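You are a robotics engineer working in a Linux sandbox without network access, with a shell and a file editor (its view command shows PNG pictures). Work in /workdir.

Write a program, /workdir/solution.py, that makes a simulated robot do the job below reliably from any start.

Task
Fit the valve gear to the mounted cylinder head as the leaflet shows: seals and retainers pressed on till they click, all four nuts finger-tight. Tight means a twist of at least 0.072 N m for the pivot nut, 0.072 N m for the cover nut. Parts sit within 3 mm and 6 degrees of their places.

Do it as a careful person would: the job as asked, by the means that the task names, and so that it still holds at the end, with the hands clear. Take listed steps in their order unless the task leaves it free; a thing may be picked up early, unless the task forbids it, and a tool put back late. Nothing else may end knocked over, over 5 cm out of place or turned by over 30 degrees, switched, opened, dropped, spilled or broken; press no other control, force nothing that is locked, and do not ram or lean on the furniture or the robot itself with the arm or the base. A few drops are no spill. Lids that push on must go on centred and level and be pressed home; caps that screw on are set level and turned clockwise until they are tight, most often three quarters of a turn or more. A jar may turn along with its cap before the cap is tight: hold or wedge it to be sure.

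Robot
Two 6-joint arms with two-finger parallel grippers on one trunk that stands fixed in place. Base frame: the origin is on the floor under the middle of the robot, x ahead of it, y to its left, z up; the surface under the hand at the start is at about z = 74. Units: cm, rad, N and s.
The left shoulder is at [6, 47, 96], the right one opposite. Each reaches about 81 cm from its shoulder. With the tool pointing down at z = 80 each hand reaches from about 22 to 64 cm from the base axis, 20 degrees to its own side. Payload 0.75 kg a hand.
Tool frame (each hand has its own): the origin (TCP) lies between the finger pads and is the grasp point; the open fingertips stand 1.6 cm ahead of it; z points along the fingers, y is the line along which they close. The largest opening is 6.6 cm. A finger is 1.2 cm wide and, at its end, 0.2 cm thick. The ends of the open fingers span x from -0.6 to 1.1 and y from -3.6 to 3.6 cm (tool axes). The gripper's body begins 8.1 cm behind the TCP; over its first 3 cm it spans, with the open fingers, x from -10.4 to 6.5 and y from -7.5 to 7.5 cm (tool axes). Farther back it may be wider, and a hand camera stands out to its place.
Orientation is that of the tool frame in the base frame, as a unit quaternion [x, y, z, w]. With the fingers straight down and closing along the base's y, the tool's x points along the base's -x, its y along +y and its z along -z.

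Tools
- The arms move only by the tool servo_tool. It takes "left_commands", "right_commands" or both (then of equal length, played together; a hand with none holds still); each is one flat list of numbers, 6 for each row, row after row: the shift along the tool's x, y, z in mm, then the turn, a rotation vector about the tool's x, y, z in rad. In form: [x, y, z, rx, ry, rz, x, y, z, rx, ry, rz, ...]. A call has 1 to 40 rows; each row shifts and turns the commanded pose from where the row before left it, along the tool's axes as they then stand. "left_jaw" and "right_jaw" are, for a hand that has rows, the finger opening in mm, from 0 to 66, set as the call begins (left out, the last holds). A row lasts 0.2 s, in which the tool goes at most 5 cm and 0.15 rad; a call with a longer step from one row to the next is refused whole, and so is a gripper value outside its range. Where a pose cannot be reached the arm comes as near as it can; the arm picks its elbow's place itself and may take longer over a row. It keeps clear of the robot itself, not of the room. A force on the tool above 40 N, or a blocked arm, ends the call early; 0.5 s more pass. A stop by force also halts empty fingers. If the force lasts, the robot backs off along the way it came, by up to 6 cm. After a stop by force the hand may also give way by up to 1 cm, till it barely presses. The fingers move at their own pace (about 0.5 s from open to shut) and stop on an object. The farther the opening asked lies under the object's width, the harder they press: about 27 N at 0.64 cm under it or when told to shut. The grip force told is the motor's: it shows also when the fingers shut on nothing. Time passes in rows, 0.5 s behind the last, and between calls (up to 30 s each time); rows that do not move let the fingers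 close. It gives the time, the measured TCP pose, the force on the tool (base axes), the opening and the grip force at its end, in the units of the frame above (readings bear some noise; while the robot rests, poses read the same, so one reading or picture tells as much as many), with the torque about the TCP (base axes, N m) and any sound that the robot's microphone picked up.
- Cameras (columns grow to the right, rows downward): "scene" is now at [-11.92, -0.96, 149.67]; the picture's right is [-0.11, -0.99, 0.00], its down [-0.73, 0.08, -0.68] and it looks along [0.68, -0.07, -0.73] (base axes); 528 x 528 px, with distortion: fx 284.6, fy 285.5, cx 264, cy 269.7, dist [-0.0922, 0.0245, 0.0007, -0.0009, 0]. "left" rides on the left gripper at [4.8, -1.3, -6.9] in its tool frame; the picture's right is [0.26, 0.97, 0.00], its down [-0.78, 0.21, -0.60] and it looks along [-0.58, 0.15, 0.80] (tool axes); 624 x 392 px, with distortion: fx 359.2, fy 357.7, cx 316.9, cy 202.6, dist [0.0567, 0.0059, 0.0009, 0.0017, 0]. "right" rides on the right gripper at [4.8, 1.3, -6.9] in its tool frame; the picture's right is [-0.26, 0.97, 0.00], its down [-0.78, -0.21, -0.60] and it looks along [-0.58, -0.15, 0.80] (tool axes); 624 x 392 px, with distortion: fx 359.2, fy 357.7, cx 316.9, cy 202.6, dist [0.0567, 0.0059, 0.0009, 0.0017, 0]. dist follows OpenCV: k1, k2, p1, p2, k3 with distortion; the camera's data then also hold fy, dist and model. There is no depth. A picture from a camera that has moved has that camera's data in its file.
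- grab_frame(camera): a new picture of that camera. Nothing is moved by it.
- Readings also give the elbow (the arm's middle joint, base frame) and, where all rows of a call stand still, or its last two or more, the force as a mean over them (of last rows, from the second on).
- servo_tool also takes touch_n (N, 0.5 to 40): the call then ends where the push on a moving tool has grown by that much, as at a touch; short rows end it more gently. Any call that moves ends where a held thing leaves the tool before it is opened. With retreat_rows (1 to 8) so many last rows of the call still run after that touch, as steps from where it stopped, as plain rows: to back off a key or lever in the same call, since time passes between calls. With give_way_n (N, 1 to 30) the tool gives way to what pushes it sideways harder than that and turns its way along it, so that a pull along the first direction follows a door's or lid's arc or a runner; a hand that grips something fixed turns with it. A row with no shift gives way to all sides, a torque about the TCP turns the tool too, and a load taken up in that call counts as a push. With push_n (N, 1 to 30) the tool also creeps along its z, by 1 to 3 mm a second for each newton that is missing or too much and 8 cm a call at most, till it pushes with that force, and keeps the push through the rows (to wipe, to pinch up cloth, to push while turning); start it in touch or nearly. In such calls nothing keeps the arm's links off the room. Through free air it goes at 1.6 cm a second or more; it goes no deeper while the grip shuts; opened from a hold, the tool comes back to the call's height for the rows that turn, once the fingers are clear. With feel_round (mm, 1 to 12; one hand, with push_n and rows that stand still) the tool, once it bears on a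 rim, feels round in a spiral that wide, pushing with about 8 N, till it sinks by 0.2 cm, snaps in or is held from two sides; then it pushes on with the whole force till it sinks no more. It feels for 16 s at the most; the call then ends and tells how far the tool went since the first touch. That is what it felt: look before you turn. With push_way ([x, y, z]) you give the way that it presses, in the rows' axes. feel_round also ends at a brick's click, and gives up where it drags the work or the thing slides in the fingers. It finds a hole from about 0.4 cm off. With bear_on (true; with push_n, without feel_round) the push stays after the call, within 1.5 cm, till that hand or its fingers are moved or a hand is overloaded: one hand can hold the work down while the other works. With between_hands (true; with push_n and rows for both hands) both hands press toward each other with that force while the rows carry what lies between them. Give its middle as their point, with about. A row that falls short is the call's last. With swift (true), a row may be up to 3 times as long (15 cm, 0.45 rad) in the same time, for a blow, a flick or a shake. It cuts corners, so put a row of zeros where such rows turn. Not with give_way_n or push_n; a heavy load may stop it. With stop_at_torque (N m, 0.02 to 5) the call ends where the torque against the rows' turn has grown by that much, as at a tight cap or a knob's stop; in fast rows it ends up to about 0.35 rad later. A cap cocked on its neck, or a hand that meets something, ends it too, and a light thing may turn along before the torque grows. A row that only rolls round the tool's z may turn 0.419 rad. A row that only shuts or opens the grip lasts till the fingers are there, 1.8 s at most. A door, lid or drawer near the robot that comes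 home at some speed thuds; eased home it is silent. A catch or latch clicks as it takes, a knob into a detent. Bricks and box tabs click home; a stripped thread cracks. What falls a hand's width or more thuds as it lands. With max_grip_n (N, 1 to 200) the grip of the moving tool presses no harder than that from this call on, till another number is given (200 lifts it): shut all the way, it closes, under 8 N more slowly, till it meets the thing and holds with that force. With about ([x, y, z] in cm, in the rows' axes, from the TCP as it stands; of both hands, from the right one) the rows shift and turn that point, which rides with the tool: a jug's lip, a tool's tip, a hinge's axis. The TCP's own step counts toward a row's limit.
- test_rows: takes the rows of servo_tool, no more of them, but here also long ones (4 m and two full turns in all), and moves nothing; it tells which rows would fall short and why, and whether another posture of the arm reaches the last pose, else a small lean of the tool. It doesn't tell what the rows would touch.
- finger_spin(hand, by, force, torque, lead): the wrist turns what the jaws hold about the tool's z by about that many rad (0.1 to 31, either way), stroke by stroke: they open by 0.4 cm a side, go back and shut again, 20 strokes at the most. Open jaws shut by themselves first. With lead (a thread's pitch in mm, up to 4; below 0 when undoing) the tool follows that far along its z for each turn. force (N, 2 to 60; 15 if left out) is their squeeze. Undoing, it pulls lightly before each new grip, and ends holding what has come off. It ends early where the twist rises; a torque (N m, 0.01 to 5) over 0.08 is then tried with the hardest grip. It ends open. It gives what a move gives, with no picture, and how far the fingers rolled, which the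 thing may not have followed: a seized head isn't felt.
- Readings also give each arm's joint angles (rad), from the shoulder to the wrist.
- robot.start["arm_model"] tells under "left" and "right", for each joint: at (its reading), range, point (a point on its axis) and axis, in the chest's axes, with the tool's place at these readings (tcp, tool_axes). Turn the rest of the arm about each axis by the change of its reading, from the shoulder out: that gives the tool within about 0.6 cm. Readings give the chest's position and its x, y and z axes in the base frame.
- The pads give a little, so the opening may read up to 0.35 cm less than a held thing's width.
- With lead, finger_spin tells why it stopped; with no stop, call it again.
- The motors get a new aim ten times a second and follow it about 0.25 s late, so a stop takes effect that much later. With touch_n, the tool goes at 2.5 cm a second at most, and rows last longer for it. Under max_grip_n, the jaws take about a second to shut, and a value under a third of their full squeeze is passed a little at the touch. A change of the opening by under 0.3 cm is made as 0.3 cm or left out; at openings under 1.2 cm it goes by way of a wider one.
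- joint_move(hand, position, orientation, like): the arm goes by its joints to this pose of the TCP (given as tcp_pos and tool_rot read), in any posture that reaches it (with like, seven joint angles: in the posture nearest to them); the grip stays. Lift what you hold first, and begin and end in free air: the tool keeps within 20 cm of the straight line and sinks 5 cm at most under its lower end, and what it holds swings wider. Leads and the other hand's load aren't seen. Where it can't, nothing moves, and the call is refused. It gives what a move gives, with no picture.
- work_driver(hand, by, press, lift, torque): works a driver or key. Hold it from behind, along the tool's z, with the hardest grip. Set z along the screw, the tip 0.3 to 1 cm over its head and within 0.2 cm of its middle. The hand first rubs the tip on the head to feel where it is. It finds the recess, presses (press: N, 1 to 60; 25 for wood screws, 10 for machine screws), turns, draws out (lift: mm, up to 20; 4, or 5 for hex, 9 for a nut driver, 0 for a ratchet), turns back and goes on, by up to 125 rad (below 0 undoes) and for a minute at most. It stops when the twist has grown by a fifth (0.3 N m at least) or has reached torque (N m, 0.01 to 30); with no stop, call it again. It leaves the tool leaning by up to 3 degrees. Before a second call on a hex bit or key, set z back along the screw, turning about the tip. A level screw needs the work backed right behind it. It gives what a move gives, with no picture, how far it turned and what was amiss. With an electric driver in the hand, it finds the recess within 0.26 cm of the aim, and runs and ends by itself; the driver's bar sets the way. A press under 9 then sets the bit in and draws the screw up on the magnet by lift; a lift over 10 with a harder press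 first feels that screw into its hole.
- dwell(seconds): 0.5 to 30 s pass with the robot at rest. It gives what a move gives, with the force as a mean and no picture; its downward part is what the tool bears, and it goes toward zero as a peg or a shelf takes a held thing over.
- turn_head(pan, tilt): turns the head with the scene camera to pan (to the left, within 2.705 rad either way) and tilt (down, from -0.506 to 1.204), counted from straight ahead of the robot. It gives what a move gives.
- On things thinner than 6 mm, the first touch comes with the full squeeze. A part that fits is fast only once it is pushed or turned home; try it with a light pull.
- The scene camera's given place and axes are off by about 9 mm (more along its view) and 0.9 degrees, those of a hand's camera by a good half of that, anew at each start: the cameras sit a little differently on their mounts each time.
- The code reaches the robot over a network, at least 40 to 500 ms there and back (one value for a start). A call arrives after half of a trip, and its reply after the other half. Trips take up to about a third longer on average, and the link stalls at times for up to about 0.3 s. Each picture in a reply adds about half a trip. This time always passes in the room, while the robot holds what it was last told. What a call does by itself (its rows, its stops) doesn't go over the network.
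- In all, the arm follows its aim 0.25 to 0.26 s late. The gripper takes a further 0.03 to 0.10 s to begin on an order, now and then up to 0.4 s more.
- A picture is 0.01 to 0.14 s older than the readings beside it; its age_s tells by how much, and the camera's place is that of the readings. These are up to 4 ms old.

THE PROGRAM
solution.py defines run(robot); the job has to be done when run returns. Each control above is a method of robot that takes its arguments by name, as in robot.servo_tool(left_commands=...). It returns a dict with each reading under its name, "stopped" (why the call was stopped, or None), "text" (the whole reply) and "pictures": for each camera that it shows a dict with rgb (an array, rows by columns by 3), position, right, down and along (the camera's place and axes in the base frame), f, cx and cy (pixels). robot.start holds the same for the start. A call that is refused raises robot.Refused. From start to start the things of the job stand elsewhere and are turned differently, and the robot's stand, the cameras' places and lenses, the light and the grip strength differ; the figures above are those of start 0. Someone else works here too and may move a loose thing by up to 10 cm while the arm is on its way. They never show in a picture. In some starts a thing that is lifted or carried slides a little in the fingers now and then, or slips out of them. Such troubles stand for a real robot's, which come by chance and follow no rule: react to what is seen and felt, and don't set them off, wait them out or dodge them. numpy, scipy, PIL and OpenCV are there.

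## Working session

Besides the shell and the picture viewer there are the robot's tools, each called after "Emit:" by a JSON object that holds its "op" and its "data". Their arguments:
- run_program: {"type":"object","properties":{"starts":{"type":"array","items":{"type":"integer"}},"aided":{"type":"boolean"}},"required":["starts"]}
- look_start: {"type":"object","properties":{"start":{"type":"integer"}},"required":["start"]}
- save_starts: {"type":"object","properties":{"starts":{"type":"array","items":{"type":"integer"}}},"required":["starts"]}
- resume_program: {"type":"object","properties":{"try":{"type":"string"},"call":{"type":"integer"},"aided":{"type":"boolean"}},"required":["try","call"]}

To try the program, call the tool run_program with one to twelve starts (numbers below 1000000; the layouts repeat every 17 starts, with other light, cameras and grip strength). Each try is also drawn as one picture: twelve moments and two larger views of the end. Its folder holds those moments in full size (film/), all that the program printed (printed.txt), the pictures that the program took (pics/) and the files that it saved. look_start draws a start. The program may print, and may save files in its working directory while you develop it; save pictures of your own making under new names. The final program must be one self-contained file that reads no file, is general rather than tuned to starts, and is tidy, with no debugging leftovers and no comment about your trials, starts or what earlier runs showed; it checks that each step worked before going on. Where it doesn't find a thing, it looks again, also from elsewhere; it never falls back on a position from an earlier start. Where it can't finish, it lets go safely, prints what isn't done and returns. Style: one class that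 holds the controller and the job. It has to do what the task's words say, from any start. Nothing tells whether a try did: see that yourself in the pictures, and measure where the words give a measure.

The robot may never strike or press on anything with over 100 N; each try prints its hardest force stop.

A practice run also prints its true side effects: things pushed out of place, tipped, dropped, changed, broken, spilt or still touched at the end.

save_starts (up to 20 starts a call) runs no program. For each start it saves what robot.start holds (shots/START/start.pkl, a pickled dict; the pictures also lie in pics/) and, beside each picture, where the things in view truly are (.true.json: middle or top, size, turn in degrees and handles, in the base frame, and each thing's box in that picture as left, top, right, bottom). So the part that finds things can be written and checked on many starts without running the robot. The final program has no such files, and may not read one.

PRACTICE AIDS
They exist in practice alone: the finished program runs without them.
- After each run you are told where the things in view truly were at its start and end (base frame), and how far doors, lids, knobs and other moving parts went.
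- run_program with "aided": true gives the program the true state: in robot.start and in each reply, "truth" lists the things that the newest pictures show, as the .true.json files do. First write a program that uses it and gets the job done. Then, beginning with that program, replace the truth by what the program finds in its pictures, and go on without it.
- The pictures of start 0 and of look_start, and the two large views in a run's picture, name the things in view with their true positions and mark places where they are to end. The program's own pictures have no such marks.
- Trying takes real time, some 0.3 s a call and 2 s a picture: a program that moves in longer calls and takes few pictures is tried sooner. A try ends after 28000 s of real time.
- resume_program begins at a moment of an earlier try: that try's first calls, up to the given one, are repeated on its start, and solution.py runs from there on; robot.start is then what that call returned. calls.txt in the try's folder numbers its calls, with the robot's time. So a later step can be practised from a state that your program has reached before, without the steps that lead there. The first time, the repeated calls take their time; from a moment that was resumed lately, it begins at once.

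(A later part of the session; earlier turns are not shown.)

```bash
cd /workdir && sed -n 1,209p src/b_view.py | grep -n "^def \|\"\"\"" | head -60; sed -n '/^def fit/,/^def [a-z]*(/p' src/b_view.py; sed -n '/    def seek/,/^    def [a-z_]*(self.*):$/p' src/i_find.py; grep -n "def " src/i_find.py
```

```text
5:def view_of(picture, upright=True):
6:    """A picture without distortion (a hand's is also turned upright) and its camera's pose."""
25:def project(view, points):
30:def rays_of(view, pixels):
35:def on_plane(view, pixels, z):
40:def colours(view, pixels):
47:def sees(view, points, others=(), margin=0.06):
48:    """Which points lie in the picture, clear of the hand and of the other (shape, pose) pairs."""
59:def outline(view, form, place, others=(), margin=0.06):
60:    """The edges of a shape that a view shows, and how they move in it with the shape's pose."""
76:def edges_near(view, edge, reach, keep=5):
77:    """For each sample of an outline, where the picture has edges along its normal, and how clear they are."""
92:def match(spots, clear, moved, width):
93:    """Each sample's share of belief in the edges near it, their mean offset, and its best agreement."""
99:def fit(view, form, prior, spread, others=(), reach=8.0, start=None, tries=24, margin=0.06):
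100:    """A shape's pose as a picture shows it, kept near a prior pose by the given spreads."""
130:def slopes_of(view):
131:    """At half size, how clearly the picture has an edge at each pixel, for eight directions."""
145:def sweep(view, form, places, reach, others=(), keep=4):
146:    """The poses, each shifted across the view by up to reach pixels, at which the edges agree best."""
166:def mask_of(view, form, place, grow=0.0):
167:    """The pixels that a shape covers."""
180:def explained(view, edge, region):
181:    """The share of the picture's edges within a region that lie on an outline."""
190:def hues_of(rgb, against):
191:    """Greenness, blueness and brightness of colours against another."""
197:def tints_of(view, bench):
198:    """For each tint, the pixels that have it, given roughly the bench's colour in this picture."""
208:def swell(mask, pixels):
def fit(view, form, prior, spread, others=(), reach=8.0, start=None, tries=24, margin=0.06):
    """A shape's pose as a picture shows it, kept near a prior pose by the given spreads."""
    spread = np.asarray(spread, float)
    cover = np.diag(spread ** 2) if spread.ndim == 1 else spread
    stiffness, place = np.linalg.inv(cover), prior if start is None else start
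    for width_of_search in (reach, min(reach, 4.0), 2.5):
        edge = outline(view, form, place, others, margin)
        length = edge.weights.sum()
        if length < 3:
            return Record(pose=prior, measured=prior, score=0.0, length=0.0, info=np.zeros((6, 6)), surprise=0.0)
        spots, clear = edges_near(view, edge, width_of_search + 1)
        jacobian, home = edge.jacobian, step_between(place, prior)
        weights = edge.weights * min(0.6, 60 / length)
        motion = jacobian.T @ (jacobian * edge.weights[:, None]) / length
        root = np.linalg.cholesky(np.linalg.inv(stiffness + motion * 10 / width_of_search ** 2))
        steps = np.vstack([np.zeros(6), np.random.default_rng(0).normal(size=(tries - 1, 6)) @ root.T])
        for width in np.repeat(np.geomspace(max(width_of_search / 3.5, 0.9), 0.7, 5), 2):
            share, target, _ = match(spots, clear, steps @ jacobian.T, width)
            weighted = jacobian * (share * weights / width ** 2)[..., None]
            info = weighted.transpose(0, 2, 1) @ jacobian
            pull = np.einsum("hni,hn->hi", weighted, target) + stiffness @ home
            steps = np.linalg.solve(info + stiffness, pull[..., None])[..., 0]
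        agree = match(spots, clear, steps @ jacobian.T, 0.9)[2]
        best = np.argmax(agree @ weights - 0.25 * np.sum((steps - home) @ stiffness * (steps - home), 1))
        place, tries = nudged(place, steps[best]), 1
    away = step_between(prior, place)
    unbiased = nudged(place, np.linalg.solve(info[best] + 0.3 * stiffness, stiffness @ away))
    return Record(pose=place, measured=unbiased, score=float(agree[best] @ edge.weights / length), length=length,
                  info=info[best], surprise=math.sqrt(away @ stiffness @ away))


def slopes_of(view):
    """At half size, how clearly the picture has an edge at each pixel, for eight directions."""
    if view.slopes is None:
        across, down = (cv2.Sobel(view.smooth, cv2.CV_32F, *order, scale=1 / 8) for order in ((1, 0), (0, 1)))
        floor, view.slopes = 2.5 + 0.04 * view.smooth.mean(2), []
        for angle in np.arange(8) * math.pi / 8:
            normal = np.sum((across * math.cos(angle) + down * math.sin(angle)) ** 2, 2)
            skew = np.sum((down * math.cos(angle) - across * math.sin(angle)) ** 2, 2)
            slope = cv2.dilate(normal / (normal + 6 * skew + floor ** 2), np.ones((3, 3)))
            slope = cv2.GaussianBlur(slope, (0, 0), 1.2)
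            view.slopes.append(cv2.resize(slope - cv2.blur(slope, (21, 21)) * 0.7, None, fx=0.5, fy=0.5,
                                          interpolation=cv2.INTER_AREA))
    return view.slopes


def sweep(view, form, places, reach, others=(), keep=4):
    def seek(self, name):
        """Makes sure that a loose part of this kind is known, if need be by looking all over the bench."""
        self.look_for_lost()
        self.explore(np.ones(self.table[..., 0].size), lambda _: self.loose(name), 14)
        if not self.loose(name):
            self.dropped.add(name)
            raise Trouble(f"the {name} is nowhere to be seen")

    def get_ready(self):
4:    def spot_in_scene(self, view, name, places, spread, reach):
13:    def find_head(self):
35:    def learn_arm(self, arm):
57:    def coverage(self, view):
66:    def list_lookouts(self):
79:    def explore(self, interest, enough, looks):
97:    def read_colours(self, view):
114:    def proposals(self, view, name, free):
127:    def judge(self, view, name, found, free):
144:    def detect(self, view, name, stance, point, free, others):
160:    def detect_all(self, view, names):
180:    def unknown_in(self, view):
187:    def cup_shows(self, view, place):
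196:    def weigh_stances(self, view, thing):
211:    def likeliest_stance(self, thing, views):
221:    def trace_rod(self, rod, views):
234:        def worth(place, view, spread, tries):
250:    def examine(self, thing, first):
267:    def strays(self):
271:    def loose(self, name):
274:    def needed(self):
277:    def wanted(self):
282:    def clash(self, first, second):
290:    def admit(self, new):
298:    def scan(self, view):
322:    def find_rods(self, view):
330:    def survey(self):
334:    def look_for_lost(self):
341:    def seek(self, name):
349:    def get_ready(self):
```

```bash
cd /workdir && cat /tmp/w2.py; ls runs/053_start120/ck_t* runs/053_start126/ck_t*; grep "no hand\|examined rod" runs/053_start120/log.txt | head -8 | cut -c1-150; sed -n 267,357p src/i_find.py
```

```text
import os; os.environ['OMP_NUM_THREADS']='1'
import sys; sys.path.insert(0,'/workdir/dev'); exec(open('/workdir/dev/devjob.py').read())
os.chdir('/tmp')
J=Dev.resume(Record(start={'clock':0}),'/workdir/runs/%s/ck_%s.pkl'%tuple(sys.argv[1:3])); J.note=lambda *a:print('   ',*[np.round(x,2) if isinstance(x,(float,np.ndarray)) else x for x in a])
for t in J.things: print(t.name,middle_of(t).round(1),round(yaw_of(t.pose)/DEG),round(float(t.sure),2))
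spot=J.seats[int(sys.argv[3])]
for thing in J.loose(spot.name):
    ways=J.ways_for(thing); print(thing.pose[:2,3],'reach',sum(bool(w.taking) for w in ways),'takers',[(round(c,1),w.arm.name,w.hold.kind) for c,w in J.takers(thing,ways,4)])
    t0=time.time(); p=J.plan_carry(thing,spot); print('plan',p and p.cost,time.time()-t0)
    if not p:
        print('free',[f[:2].round(1) for f in J.free_places(thing,11)], len(J.free_poses(thing)))
        print('within',J.within_reach(thing,spot,thing.pose)); t0=time.time(); print(J.plan_shove(thing,spot) is not None,time.time()-t0)
runs/053_start120/ck_t01.pkl
runs/053_start120/ck_t02.pkl
runs/053_start120/ck_t03.pkl
runs/053_start120/ck_t04.pkl
runs/053_start120/ck_t05.pkl
runs/053_start120/ck_t06.pkl
runs/053_start120/ck_t07.pkl
runs/053_start120/ck_t08.pkl
runs/053_start120/ck_t09.pkl
runs/053_start120/ck_t10.pkl
runs/053_start120/ck_t11.pkl
runs/053_start120/ck_t12.pkl
runs/053_start120/ck_t13.pkl
runs/053_start120/ck_t14.pkl
runs/053_start126/ck_t01.pkl
runs/053_start126/ck_t02.pkl
runs/053_start126/ck_t03.pkl
runs/053_start126/ck_t04.pkl
runs/053_start126/ck_t05.pkl
runs/053_start126/ck_t06.pkl
runs/053_start126/ck_t07.pkl
runs/053_start126/ck_t08.pkl
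runs/053_start126/ck_t09.pkl
runs/053_start126/ck_t10.pkl
1061 #442    examined rod [48.19 45.51 74.3 ] [48.32 45.67 74.09] 0.72 90.06 TRUE [-2.  24.2 -0.1] yaw 1 tilt 90
1172 #488 TROUBLE no hand can take the rod
1221 #495    examined rod [48.51 45.81 74.3 ] [48.46 45.84 74.  ] 0.87 90.11 TRUE [-2.  24.2 -0.1] yaw 1 tilt 90
1221 #495 TROUBLE no hand can take the rod
1273 #502    examined rod [48.54 45.9  74.3 ] [47.57 45.85 74.01] 0.86 89.96 TRUE [-2.  24.2 -0.1] yaw 1 tilt 90
1273 #502 TROUBLE no hand can take the rod
1321 #509    examined rod [48.52 45.54 74.3 ] [47.59 45.43 74.41] 0.72 89.96 TRUE [-2.  24.2 -0.1] yaw 1 tilt 90
1321 #509 TROUBLE no hand can take the rod
    def strays(self):
        """The things that lie on the bench by themselves."""
        return [thing for thing in self.things if thing.name in LOOKS and not thing.seat and not thing.base]

    def loose(self, name):
        return [thing for thing in self.things if thing.name == name and not thing.seat and thing.sure > SURE]

    def needed(self):
        return collections.Counter(spot.name for spot in self.seats if not spot.part)

    def wanted(self):
        """How many parts of each kind are still to be found."""
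        held = collections.Counter(arm.holds.thing.name for arm in self.arms if arm.holds)
        return self.needed() - held - collections.Counter({name: len(self.loose(name)) for name in self.needed()})

    def clash(self, first, second):
        """Whether two things cannot both be where they are believed to be."""
        apart = norm((middle_of(first) - middle_of(second))[:2])
        if first.name == second.name and (first.name in BIG or apart < 1.1):
            return True
        return ({first.name, second.name} != {"gasket", "sticks"}
                and gap_to(first.form, apply(inv(first.pose) @ second.pose, self.clouds[second.name])) < -0.05)

    def admit(self, new):
        """Adds a thing to the list, unless a surer one is in its way."""
        rivals = [thing for thing in self.strays() if self.clash(new, thing)]
        if all(new.sure > rival.sure for rival in rivals):
            for rival in rivals:
                self.forget(rival)
            self.things.append(self.new_thing("stand", new.pose, 0.7) if new.name == "rack" and new.sure > SURE else new)

    def scan(self, view):
        """Brings the list of things on the bench up to date with a view; returns the finds that need a closer look."""
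        self.sight(view, self.head, 0.55)
        names, rods, doubtful = [*self.needed(), "sticks"], self.wanted()["rod"], []
        if rods and not any(thing.name == "stand" for thing in self.things):
            names, self.forms["rack"] = names + ["rack"], stand_form((2, -2)[:rods])
        finds = [self.new_thing(found.name, found.rest, 0.7, found.sure) for found in self.detect_all(view, names)]
        self.note("   finds", [(t.name, round(float(t.sure), 2), round(lean_of(t.pose) / DEG)) for t in finds])
        for thing in self.strays():
            points = apply(thing.pose, thing.form.corners)
            plain = sees(view, points, self.blockers(view, thing), 0.3).all() and norm(points[0] - view.pose[:3, 3]) < 38
            found = any(new.name == thing.name and norm(middle_of(new) - middle_of(thing)) < 1.2 for new in finds)
            if plain and not found and not has_toppled(thing):
                thing.sure *= 0.7
                if thing.sure < 0.5:
                    self.forget(thing)
        for new in finds:
            if new.name not in self.dropped or new.name not in TOPPLED:
                self.admit(new)
            elif not any(self.clash(new, thing) for thing in self.loose(new.name)):
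                doubtful += [new] * bool(new.sure > SURE - 0.07 or new.name == "rod")
        self.find_rods(view)
        return doubtful

    def find_rods(self, view):
        """Notes the rods that a view shows in the stand."""
        for hole in self.free_holes():
            place = hole.base.pose @ hole.place
            found = fit(view, self.forms["rod"], place, [0.2, 0.2, 0.2, 0.02, 0.02, 0.001], [(self.forms["stand"], hole.base.pose)])
            if self.wanted()["rod"] and found.score > 0.55 + 0.1 * min(self.shunned["rod"], 2) and found.length > 16:
                self.leave_on(hole, hole.place)

    def survey(self):
        spots = self.table[..., 0].size
        self.explore(np.ones(spots), lambda interest: not self.wanted() and interest.sum() < 0.2 * spots, 22)

    def look_for_lost(self):
        """Looks round the place where something was lost, till all parts are accounted for."""
        if self.lost_at is not None:
            interest = np.exp(-np.sum((self.table - self.lost_at)[..., :2] ** 2, -1).ravel() / 150) + 0.02
            self.lost_at = None
            self.explore(interest, lambda _: not self.wanted(), 6)

    def seek(self, name):
        """Makes sure that a loose part of this kind is known, if need be by looking all over the bench."""
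        self.look_for_lost()
        self.explore(np.ones(self.table[..., 0].size), lambda _: self.loose(name), 14)
        if not self.loose(name):
            self.dropped.add(name)
            raise Trouble(f"the {name} is nowhere to be seen")

    def get_ready(self):
        for arm in self.arms:
            self.sync(arm, arm.q)
        for arm in self.arms:
            self.park(arm)
        self.find_head()
        for arm in self.arms:
            self.learn_arm(arm)
        self.list_lookouts()
```

```bash
cd /workdir; wc -l src/*.py; cat src/c_parts.py
```

```text
   193 src/a_geom.py
   209 src/b_view.py
   258 src/c_parts.py
    87 src/d_arm.py
   280 src/e_drive.py
   242 src/f_see.py
   513 src/g_plan.py
   457 src/h_act.py
   357 src/i_find.py
   150 src/j_job.py
  2746 total


# ------------------------------------------------------------ the hand, the head, the parts

def box(x0, x1, half, z0, z1, y=0.0, edges="lhs"):
    return prism(rounded(x0, x1, half) + [0, y], z0, z1, edges=edges)


def slab(first, second, edges="lhs"):
    """A bar along x between two cross sections, each (x, half width, bottom, top)."""
    return solid(*([(x, w, z0), (x, -w, z0), (x, -w, z1), (x, w, z1)] for x, w, z0, z1 in (first, second)), edges=edges)


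@functools.lru_cache(maxsize=200)
def fingers_form(opening, whole=False):
    """What a hand's camera sees of the fingers at an opening, in the tool's frame; whole, all of the hand."""
    sections = [(1.6, -0.56, 0.56, 0.0, 0.16), (-2.6, -0.58, 1.43, 0.4, 2.0), (-4.3, -1.1, 2.5, 0.45, 3.0),
                (-8.1, -1.5, 2.5, 0.45, 3.2)]
    if whole:
        sections[1:] = [(0.8, -0.63, 0.7, 0.05, 0.45), (-4.0, -2.22, 1.8, 0.45, 2.4), (-4.6, -2.4, 2.5, 0.45, 3.0),
                        (-8.1, -2.8, 2.5, 0.45, 3.2)]
    solids = []
    for side in (1, -1):
        rings = [[(x, side * (opening / 2 + y), z) for x, y in ((x0, y0), (x1, y0), (x1, y1), (x0, y1))]
                 for z, x0, x1, y0, y1 in sections]
        solids += [solid(rings[k], rings[k + 1], edges="" if k else "ls") for k in range(len(rings) - 1)]
    if whole:
        solids += [box(-2.9, 2.6, 7.6, -11.1, -8.1), box(2.6, 6.5, 2.4, -9.3, -6.5), box(-2.8, 2.8, 2.9, -22, -11.1),
                   slab((-10.5, 3.5, -14.5, -9.4), (-1.8, 3.5, -14.5, -10.2))]
    return shape(solids, 0.12)


@functools.lru_cache(maxsize=10)
def hand_cloud(opening):
    return cloud_of(fingers_form(opening, True), 1.5)


def trunk_gap(tool, opening):
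    """How far a hand keeps from the robot's own trunk."""
    x, _, z = apply(tool, hand_cloud(min(math.ceil(opening), 6.6))).T
    return np.maximum(x - TRUNK[0], z - TRUNK[1]).min()


def balls_round(tool, elbow, wrist):
    """The middles and radii of balls that enclose a hand and its forearm."""
    hand = np.array([[0, 0, -1.5, 4.2], [0, 4, -7.5, 5], [0, -4, -7.5, 5], [4.5, 0, -8, 3.5], [-6, 0, -12.3, 6], [0, 0, -15, 4.5]])
    return np.vstack([np.c_[apply(tool, hand[:, :3]), hand[:, 3]], np.c_[np.linspace(wrist, elbow, 5), np.full(5, 6.0)]])


def head_form():
    """The cylinder head; x points to its back, and its origin lies on the table under the cover studs."""
    wall = rounded(-5.01, 5.01, 5.11, 2.02, 3)
    solids = [box(-6.05, 6.85, 7.45, 0, 0.95), prism(rounded(-5.61, 5.83, 6.11, 2.43, 3), 0.95, 7.27, edges="h"),
              prism(wall, 7.7, 8.3, [post(0.42, 7.7, 8.3, 2.8, y, edges="h") for y in (2.2, -2.2)], edges="l"),
              prism(wall, 8.3, 9.3, [rounded(-4.39, 4.39, 4.49, 1.46, 3)], edges="hs"), post(0.84, 8.3, 9.3, 2.4)]
    for side in (1, -1):
        solids += [post(0.9, 7.7, 9.3, 0, 5.7 * side), post(0.8, 8.3, 8.6, -2.3, 2.2 * side),
                   post(0.85, 8.3, 9.3, 0.4, 2.2 * side), post(0.52, 9.3, 12.14, 0.4, 2.2 * side),
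                   post(0.32, 8.6, 11.06, -2.3, 2.2 * side), post(0.36, 9.3, 15.0, 0, 5.7 * side, edges="ls")]
        for x, y, radius, low, high, top in ((0, 5.7, 0.39, 15.0, 16.0, 0.31), (0.4, 2.2, 0.38, 12.14, 14.0, 0.3),
                                             (-2.3, 2.2, 0.26, 11.06, 12.3, 0.18)):
            solids += [post(radius, low, high - 0.1, x, y * side, edges="s"),
                       post(radius, high - 0.1, high, x, y * side, top, edges="hs")]
        solids += [prism(circle(0.55, x, 6.5 * side, 6), 0.95, 1.33) for x in (-5.07, 5.92)]
    return shape(solids, 0.2)


def stand_form(rods=()):
    """The wooden stand, with push rods in the holes at these y."""
    block = prism(rounded(-1.6, 1.6, 4.0), 0, 3.4, [circle(0.36, 0, y) for y in (2, -2)])
    return shape([block] + [post(0.3, 3.4, 11.15, 0, y) for y in rods], 0.2)


def part_forms():
    """Each part stands on its origin, turned as it goes on the head."""
    holes = [circle(radius, x, y) for y in (2.2, -2.2) for radius, x in ((0.586, 0), (0.352, 2.4))]
    rim, pipe = rounded(-5.0, 5.0, 5.1, 2.0, 3), circle(0.4, 0, 6.28, 12)
    return {
        "seal": shape([post(0.645, 0, 0.9, bore=0.345)]),
        "spring": shape([post(1.125, 0, 3.0, bore=0.85)]),
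        "retainer": shape([post(1.18, 0.45, 0.9, bore=0.3), post(0.8, 0, 0.45, bore=0.3)]),
        "plate": shape([prism(rounded(-1.05, 3.27, 3.3, 0.8), 0, 0.2, holes, "hs"), box(0.44, 2.77, 0.67, 0.2, 1.55)], 0.12),
        "rod": shape([post(0.3, 0.15, 10.75)], 0.2),
        "rocker": shape([post(0.85, 0, 0.89, bore=0.52), post(0.715, 0.28, 0.745, 2.4),
                         slab((-0.5, 0.67, 0.25, 0.86), (-3.21, 0.4, 0.26, 0.735), "hs"),
                         slab((0.5, 0.66, 0.25, 0.86), (2.4, 0.6, 0.38, 0.78), "s"),
                         post(0.715, 0.745, 1.0, 2.4, top=0.46, edges="hs"), post(0.7, 0, 0.28, 2.4, bore=0.42, edges="ls")], 0.1),
        "pivot nut": shape([prism(circle(0.81, sides=6), 0, 1.2, [circle(0.405)])], 0.1),
        "gasket": shape([prism(rim, 0, 0.2, [rounded(-4.315, 4.315, 4.42, 1.37, 3)])]
                        + [post(0.89, 0, 0.2, 0, y, bore=0.455) for y in (5.7, -5.7)], 0.2),
        "cover": shape([prism(rim, 0, 5.17), prism(rim, 5.17, 5.59, edges="hs", top=rounded(-4.54, 4.54, 4.63, 1.55, 3)),
                        box(-2.87, 2.87, 0.89, 5.59, 7.0),
                        solid(np.c_[np.full(12, 2.87), pipe], np.c_[np.full(12, 4.3), pipe], edges="hs")]
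                       + [post(0.9, 0, 5.5, 0, y, bore=0.42) for y in (5.7, -5.7)], 0.2),
        "cover nut": shape([prism(circle(0.755, sides=6), 0.12, 1.0, [circle(0.405)]), post(0.9, 0, 0.12, bore=0.405)], 0.1),
        "stand": stand_form(),
        "rack": stand_form((2, -2)),
        "sticks": shape([box(x - 0.4, x + 0.4, 5.92, 0, 0.8) for x in (-2.68, 2.68)], 0.2),
        "leaflet": shape([prism(rounded(-9.65, -9.4, 21), 0, 26.5, top=rounded(5.0, 5.25, 21))], 1.0),
        "head": head_form()}


def cloud_of(form, gap=0.3):
    """Points all over a shape's sides and tops, for keeping the hand clear of it."""
    points = []
    for body in form.solids:
        step = gap * (5 if body.radius > 20 else 1.6 if body.radius > 6 else 1)
        points += [row[:3] for row in edge_samples(body, gap, "lh")]
        after_low, after_high, lid = np.roll(body.low, -1, 0), np.roll(body.high, -1, 0), body.high.mean(0)
        for a, b, c, d in zip(body.low, after_low, body.high, after_high):
            across = np.linspace(0, 1, int(norm(b - a) / step) + 1, endpoint=False)[:, None]
            low, high = a + (b - a) * across, c + (d - c) * across
            side = [low + (high - low) * share for share in np.linspace(0, 1, int(norm(c - a) / step) + 2)]
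            top = [high + (lid - high) * share for share in np.linspace(0, 1, int(norm(lid - c) / step) + 2)]
            spots = np.vstack(side + top)
            for hole in body.holes:
                spots = spots[(spots @ hole.normals[:-2].T - hole.offsets[:-2]).max(1) > 0]
            points += list(spots)
    points = np.array(points)
    return points[np.unique(np.round(points / (0.6 * gap)), axis=0, return_index=True)[1]]


# The turn after which a thing looks the same; 0 for a round one.
PERIOD = {name: angle * DEG for angle, names in ((0, ("seal", "spring", "retainer", "rod")), (60, ("pivot nut", "cover nut")),
                                                 (180, ("gasket", "stand", "sticks")),
                                                 (360, ("plate", "rocker", "cover", "rack", "head", "leaflet")))
          for name in names}

# The turns about its x axis, in degrees, after which a part that has toppled comes to rest.
TOPPLED = {"seal": (90,), "spring": (90,), "retainer": (180, 90), "plate": (180, 153, -153), "rod": (90,),
           "rocker": (90, -90, 180), "pivot nut": (90,), "cover nut": (180, 105)}
TWO_ENDED = ("seal", "spring", "rod", "pivot nut")


def stances_of(name, form, toppled):
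    """The poses in which a thing can lie on the bench, with its middle over the origin."""
    stances = []
    for angle in (0,) * (name != "rod") + TOPPLED.get(name, ()) * toppled:
        axes = turn([angle * DEG, 0, 0])
        height = 0.5 * (name == "gasket") - (form.corners @ axes[2]).min()
        stances.append(pose([*-(axes @ form.centre)[:2], height], axes=axes))
    return stances


def middle_of(thing):
    return apply(thing.pose, thing.form.centre)


def has_toppled(thing):
    return not thing.seat and lean_of(thing.pose) > 1


def grips_of(name):
    """Where a part is taken: (x, y, height of the fingertips, heading of the hand, width, cost)."""
    both = (0, math.pi)
    if name == "plate":
        along = [(1.6, 0.7, 0, 0.0), (1.6, 0.7, math.pi, 0.0), (2.55, 0.9, 0, 0.3), (2.85, 1.2, 0, 1.0)]
        across = [(0.0, 0.7, 0.0), (0.55, 1.15, 1.0)]
        return ([(x, 0, z, way, 1.34, cost) for x, z, way, cost in along]
                + [(1.6, y * side, z, side * math.pi / 2, 2.33, cost) for y, z, cost in across for side in (1, -1)])
    if name == "rocker":
        hub = [(0, 0, 0.22, way + swerve, 1.7, 3 * abs(swerve)) for way in both for swerve in (0, -15 * DEG, 15 * DEG)]
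        return hub + [(-1.8, 0, 0.22, 0, 1.1, 2.5)]
    if name == "gasket":
        corners = [(side * 3.0 + 1.6 * math.cos(a), -3.1 + 1.6 * math.sin(a), a + math.pi / 2)
                   for side, angles in ((1, (-15, -45, -75)), (-1, (-105, -135, -165))) for a in np.array(angles) * DEG]
        sides = [(x, -4.76, 0.0) for x in (-2.3, 2.3)] + [(-4.66, y, math.pi / 2) for y in (-2.3, 0, 2.3)]
        return [(x, y, -0.1, heading + way, 0.67, cost) for spots, cost in ((sides, 0.0), (corners, 0.4))
                for x, y, heading in spots for way in both]
    if name == "cover":
        return [(x, 0, 6.1, way, 2.2, 0.3 * abs(x)) for x in (-1.8, 0, 1.8) for way in both]
    height, width = {"seal": (0.25, 1.3), "spring": (1.9, 2.3), "retainer": (0.28, 2.4), "rod": (9.0, 0.6),
                     "pivot nut": (0.35, 1.4), "cover nut": (0.42, 1.3)}[name]
    return [(0, 0, height, 30 * DEG, width, 0.0)]


def pinches_of(name):
    """Where a toppled part can be pinched: (point, the line along which the fingers close, width)."""
    if name == "rocker":
        return [([0, 0, 0.45], level(math.pi / 2), 1.7), ([0, 0, 0.45], UP, 0.9)]
    if name == "plate":
        return [([1.11, 0, 0.1], level(0), 4.3)]
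    height, width = {"seal": (0.45, 1.3), "spring": (1.5, 2.3), "retainer": (0.68, 2.4), "pivot nut": (0.6, 1.6),
                     "cover nut": (0.45, 1.65)}[name]
    return [([0, 0, height], level(angle * DEG), width) for angle in range(0, 180, 20)]


def hand_pose(spot, heading, tilt, over):
    """The tool's pose with its fingertips at the spot."""
    axes = tool_axes(heading, tilt, over)
    return pose(np.array(spot, float) - 1.6 * axes[:, 2], axes=axes)


def pressing_pose(spot, head, axes, z):
    """The tool's pose with its fingertips' lowest corners on a part that stands at this height over its seat."""
    corner = np.array([np.clip(-4 * axes[2, 0], -0.5, 0.5), 0, 1.6])
    return pose(apply(head, [*spot.place[:2, 3], z + PRESSED[spot.name][0]]) - axes @ corner, axes=axes)


def stroke_pose(spot, head, z, heading, tilt, over):
    """The tool's pose for turning a nut that stands at z: low on its flats, yet clear of what lies under them."""
    floor = spot.place[2, 3] if spot.name == "pivot nut" else z
    middle = apply(head, [*spot.place[:2, 3], max(z + 0.2, floor + 0.42 + 0.35 * math.sin(tilt))])
    return hand_pose(middle + 0.4 * math.sin(tilt) * level(heading), heading, tilt, over)


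def seat(name, base, x, y, z, gates, leave, sway=0.0):
    """A part's place on a base, the heights at which it meets a stud's tip, a step or a hole, and where to let go.

    Where the camera cannot line the part up well, the hand sways by so much on the way down.
    """
    return Record(name=name, base=base, place=pose([x, y, z]), gates=gates, entry=gates[0], leave=leave, sway=sway,
                  period=0 if "nut" in name else PERIOD[name], part=None, efforts=0, done=False)


def assembly(head):
    """The leaflet's seats in their order."""
    pair, one = (2.2, -2.2), (0,)
    steps = [("seal", -2.3, pair, 8.9, [12.3], 11.7), ("spring", -2.3, pair, 8.4, [12.3], 8.9),
             ("retainer", -2.3, pair, 11.1, [12.3], 11.7), ("plate", 0.4, one, 9.3, [14.0, 12.14], 9.6),
             ("rod", 2.8, pair, 1.5, [9.5, 8.4], 2.0), ("rocker", 0.4, pair, 12.14, [14.0], 12.3),
             ("pivot nut", 0.4, pair, 13.05, [14.0], 13.8), ("gasket", 0, one, 9.3, [16.0], 9.6),
             ("cover", 0, one, 9.5, [16.0], 9.7), ("cover nut", 0, (5.7, -5.7), 15.1, [16.0], 15.8)]
    return [seat(name, head, x, y, *heights) for name, x, ys, *heights in steps for y in ys]


SQUEEZE = {"gasket": 6.0}
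WATCHED = ("rod", "gasket")  # these go on under the eyes of both hands
EARS = np.array([[0, 5.7, 0], [0, -5.7, 0]])
PITCH = 0.125

# The parts that click home: their height, and the opening at which both fingertips stand on them.
PRESSED = {"seal": (0.9, 0.92), "retainer": (0.9, 1.3)}

# Each tint's range of greenness, blueness and brightness against the bench.
TINTS = {"green": ((0.22, 9), (0.2, 9), (-9, 9)), "blue": ((-0.25, 0.2), (0.68, 9), (-9, 9)),
         "red": ((-9, -0.2), (-9, 9), (-9, 9)), "brass": ((0.075, 0.3), (-9, 0.5), (-0.9, 9)),
         "steel": ((-0.05, 0.07), (0.17, 0.7), (-0.9, 9)), "black": ((-0.12, 0.15), (-0.1, 0.7), (-9, -0.7)),
         "cork": ((-0.06, 0.1), (-0.6, -0.04), (0.1, 9)), "wood": ((-0.04, 0.09), (-0.15, 0.17), (0.1, 9)),
         "bench": ((-0.05, 0.05), (-0.17, 0.17), (-0.8, 0.35))}

# What can be found on the bench: its tint, the least share of it that has the tint, and how well its edges usually fit.
LOOKS = {"cover": ("red", 0.5, 0.68), "gasket": ("cork", 0.25, 0.88), "sticks": ("wood", 0.3, 0.8),
         "rack": ("wood", 0.25, 0.78), "plate": ("brass", 0.5, 0.87), "rocker": ("steel", 0.35, 0.69),
         "spring": ("blue", 0.4, 0.77), "retainer": ("steel", 0.7, 0.73), "cover nut": ("brass", 0.3, 0.77),
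         "pivot nut": ("black", 0.18, 0.86), "seal": ("green", 0.3, 0.79), "rod": ("steel", 0.4, 0.8)}
SURE, SEEN = 0.72, 0.67  # what a find needs on the bench, and on its seat
BIG = ("cover", "gasket", "sticks", "rack")
SMALL = [name for name in LOOKS if name not in BIG]

# The solids, with their tints, that tell which way round a thing lies.
MARKS = {"cover": [(3, "steel")], "rocker": [(4, "brass")], "gasket": [(1, "cork"), (2, "cork")]}


def usual_score(name, place):
    """How well a thing's edges usually fit; black or thin ones show fewer of them when they lie on their side."""
    dim = name in ("pivot nut", "rod") and lean_of(place) > 1
    return (LOOKS[name][2] if name in LOOKS else 0.68) * (0.82 if dim else 1)
```

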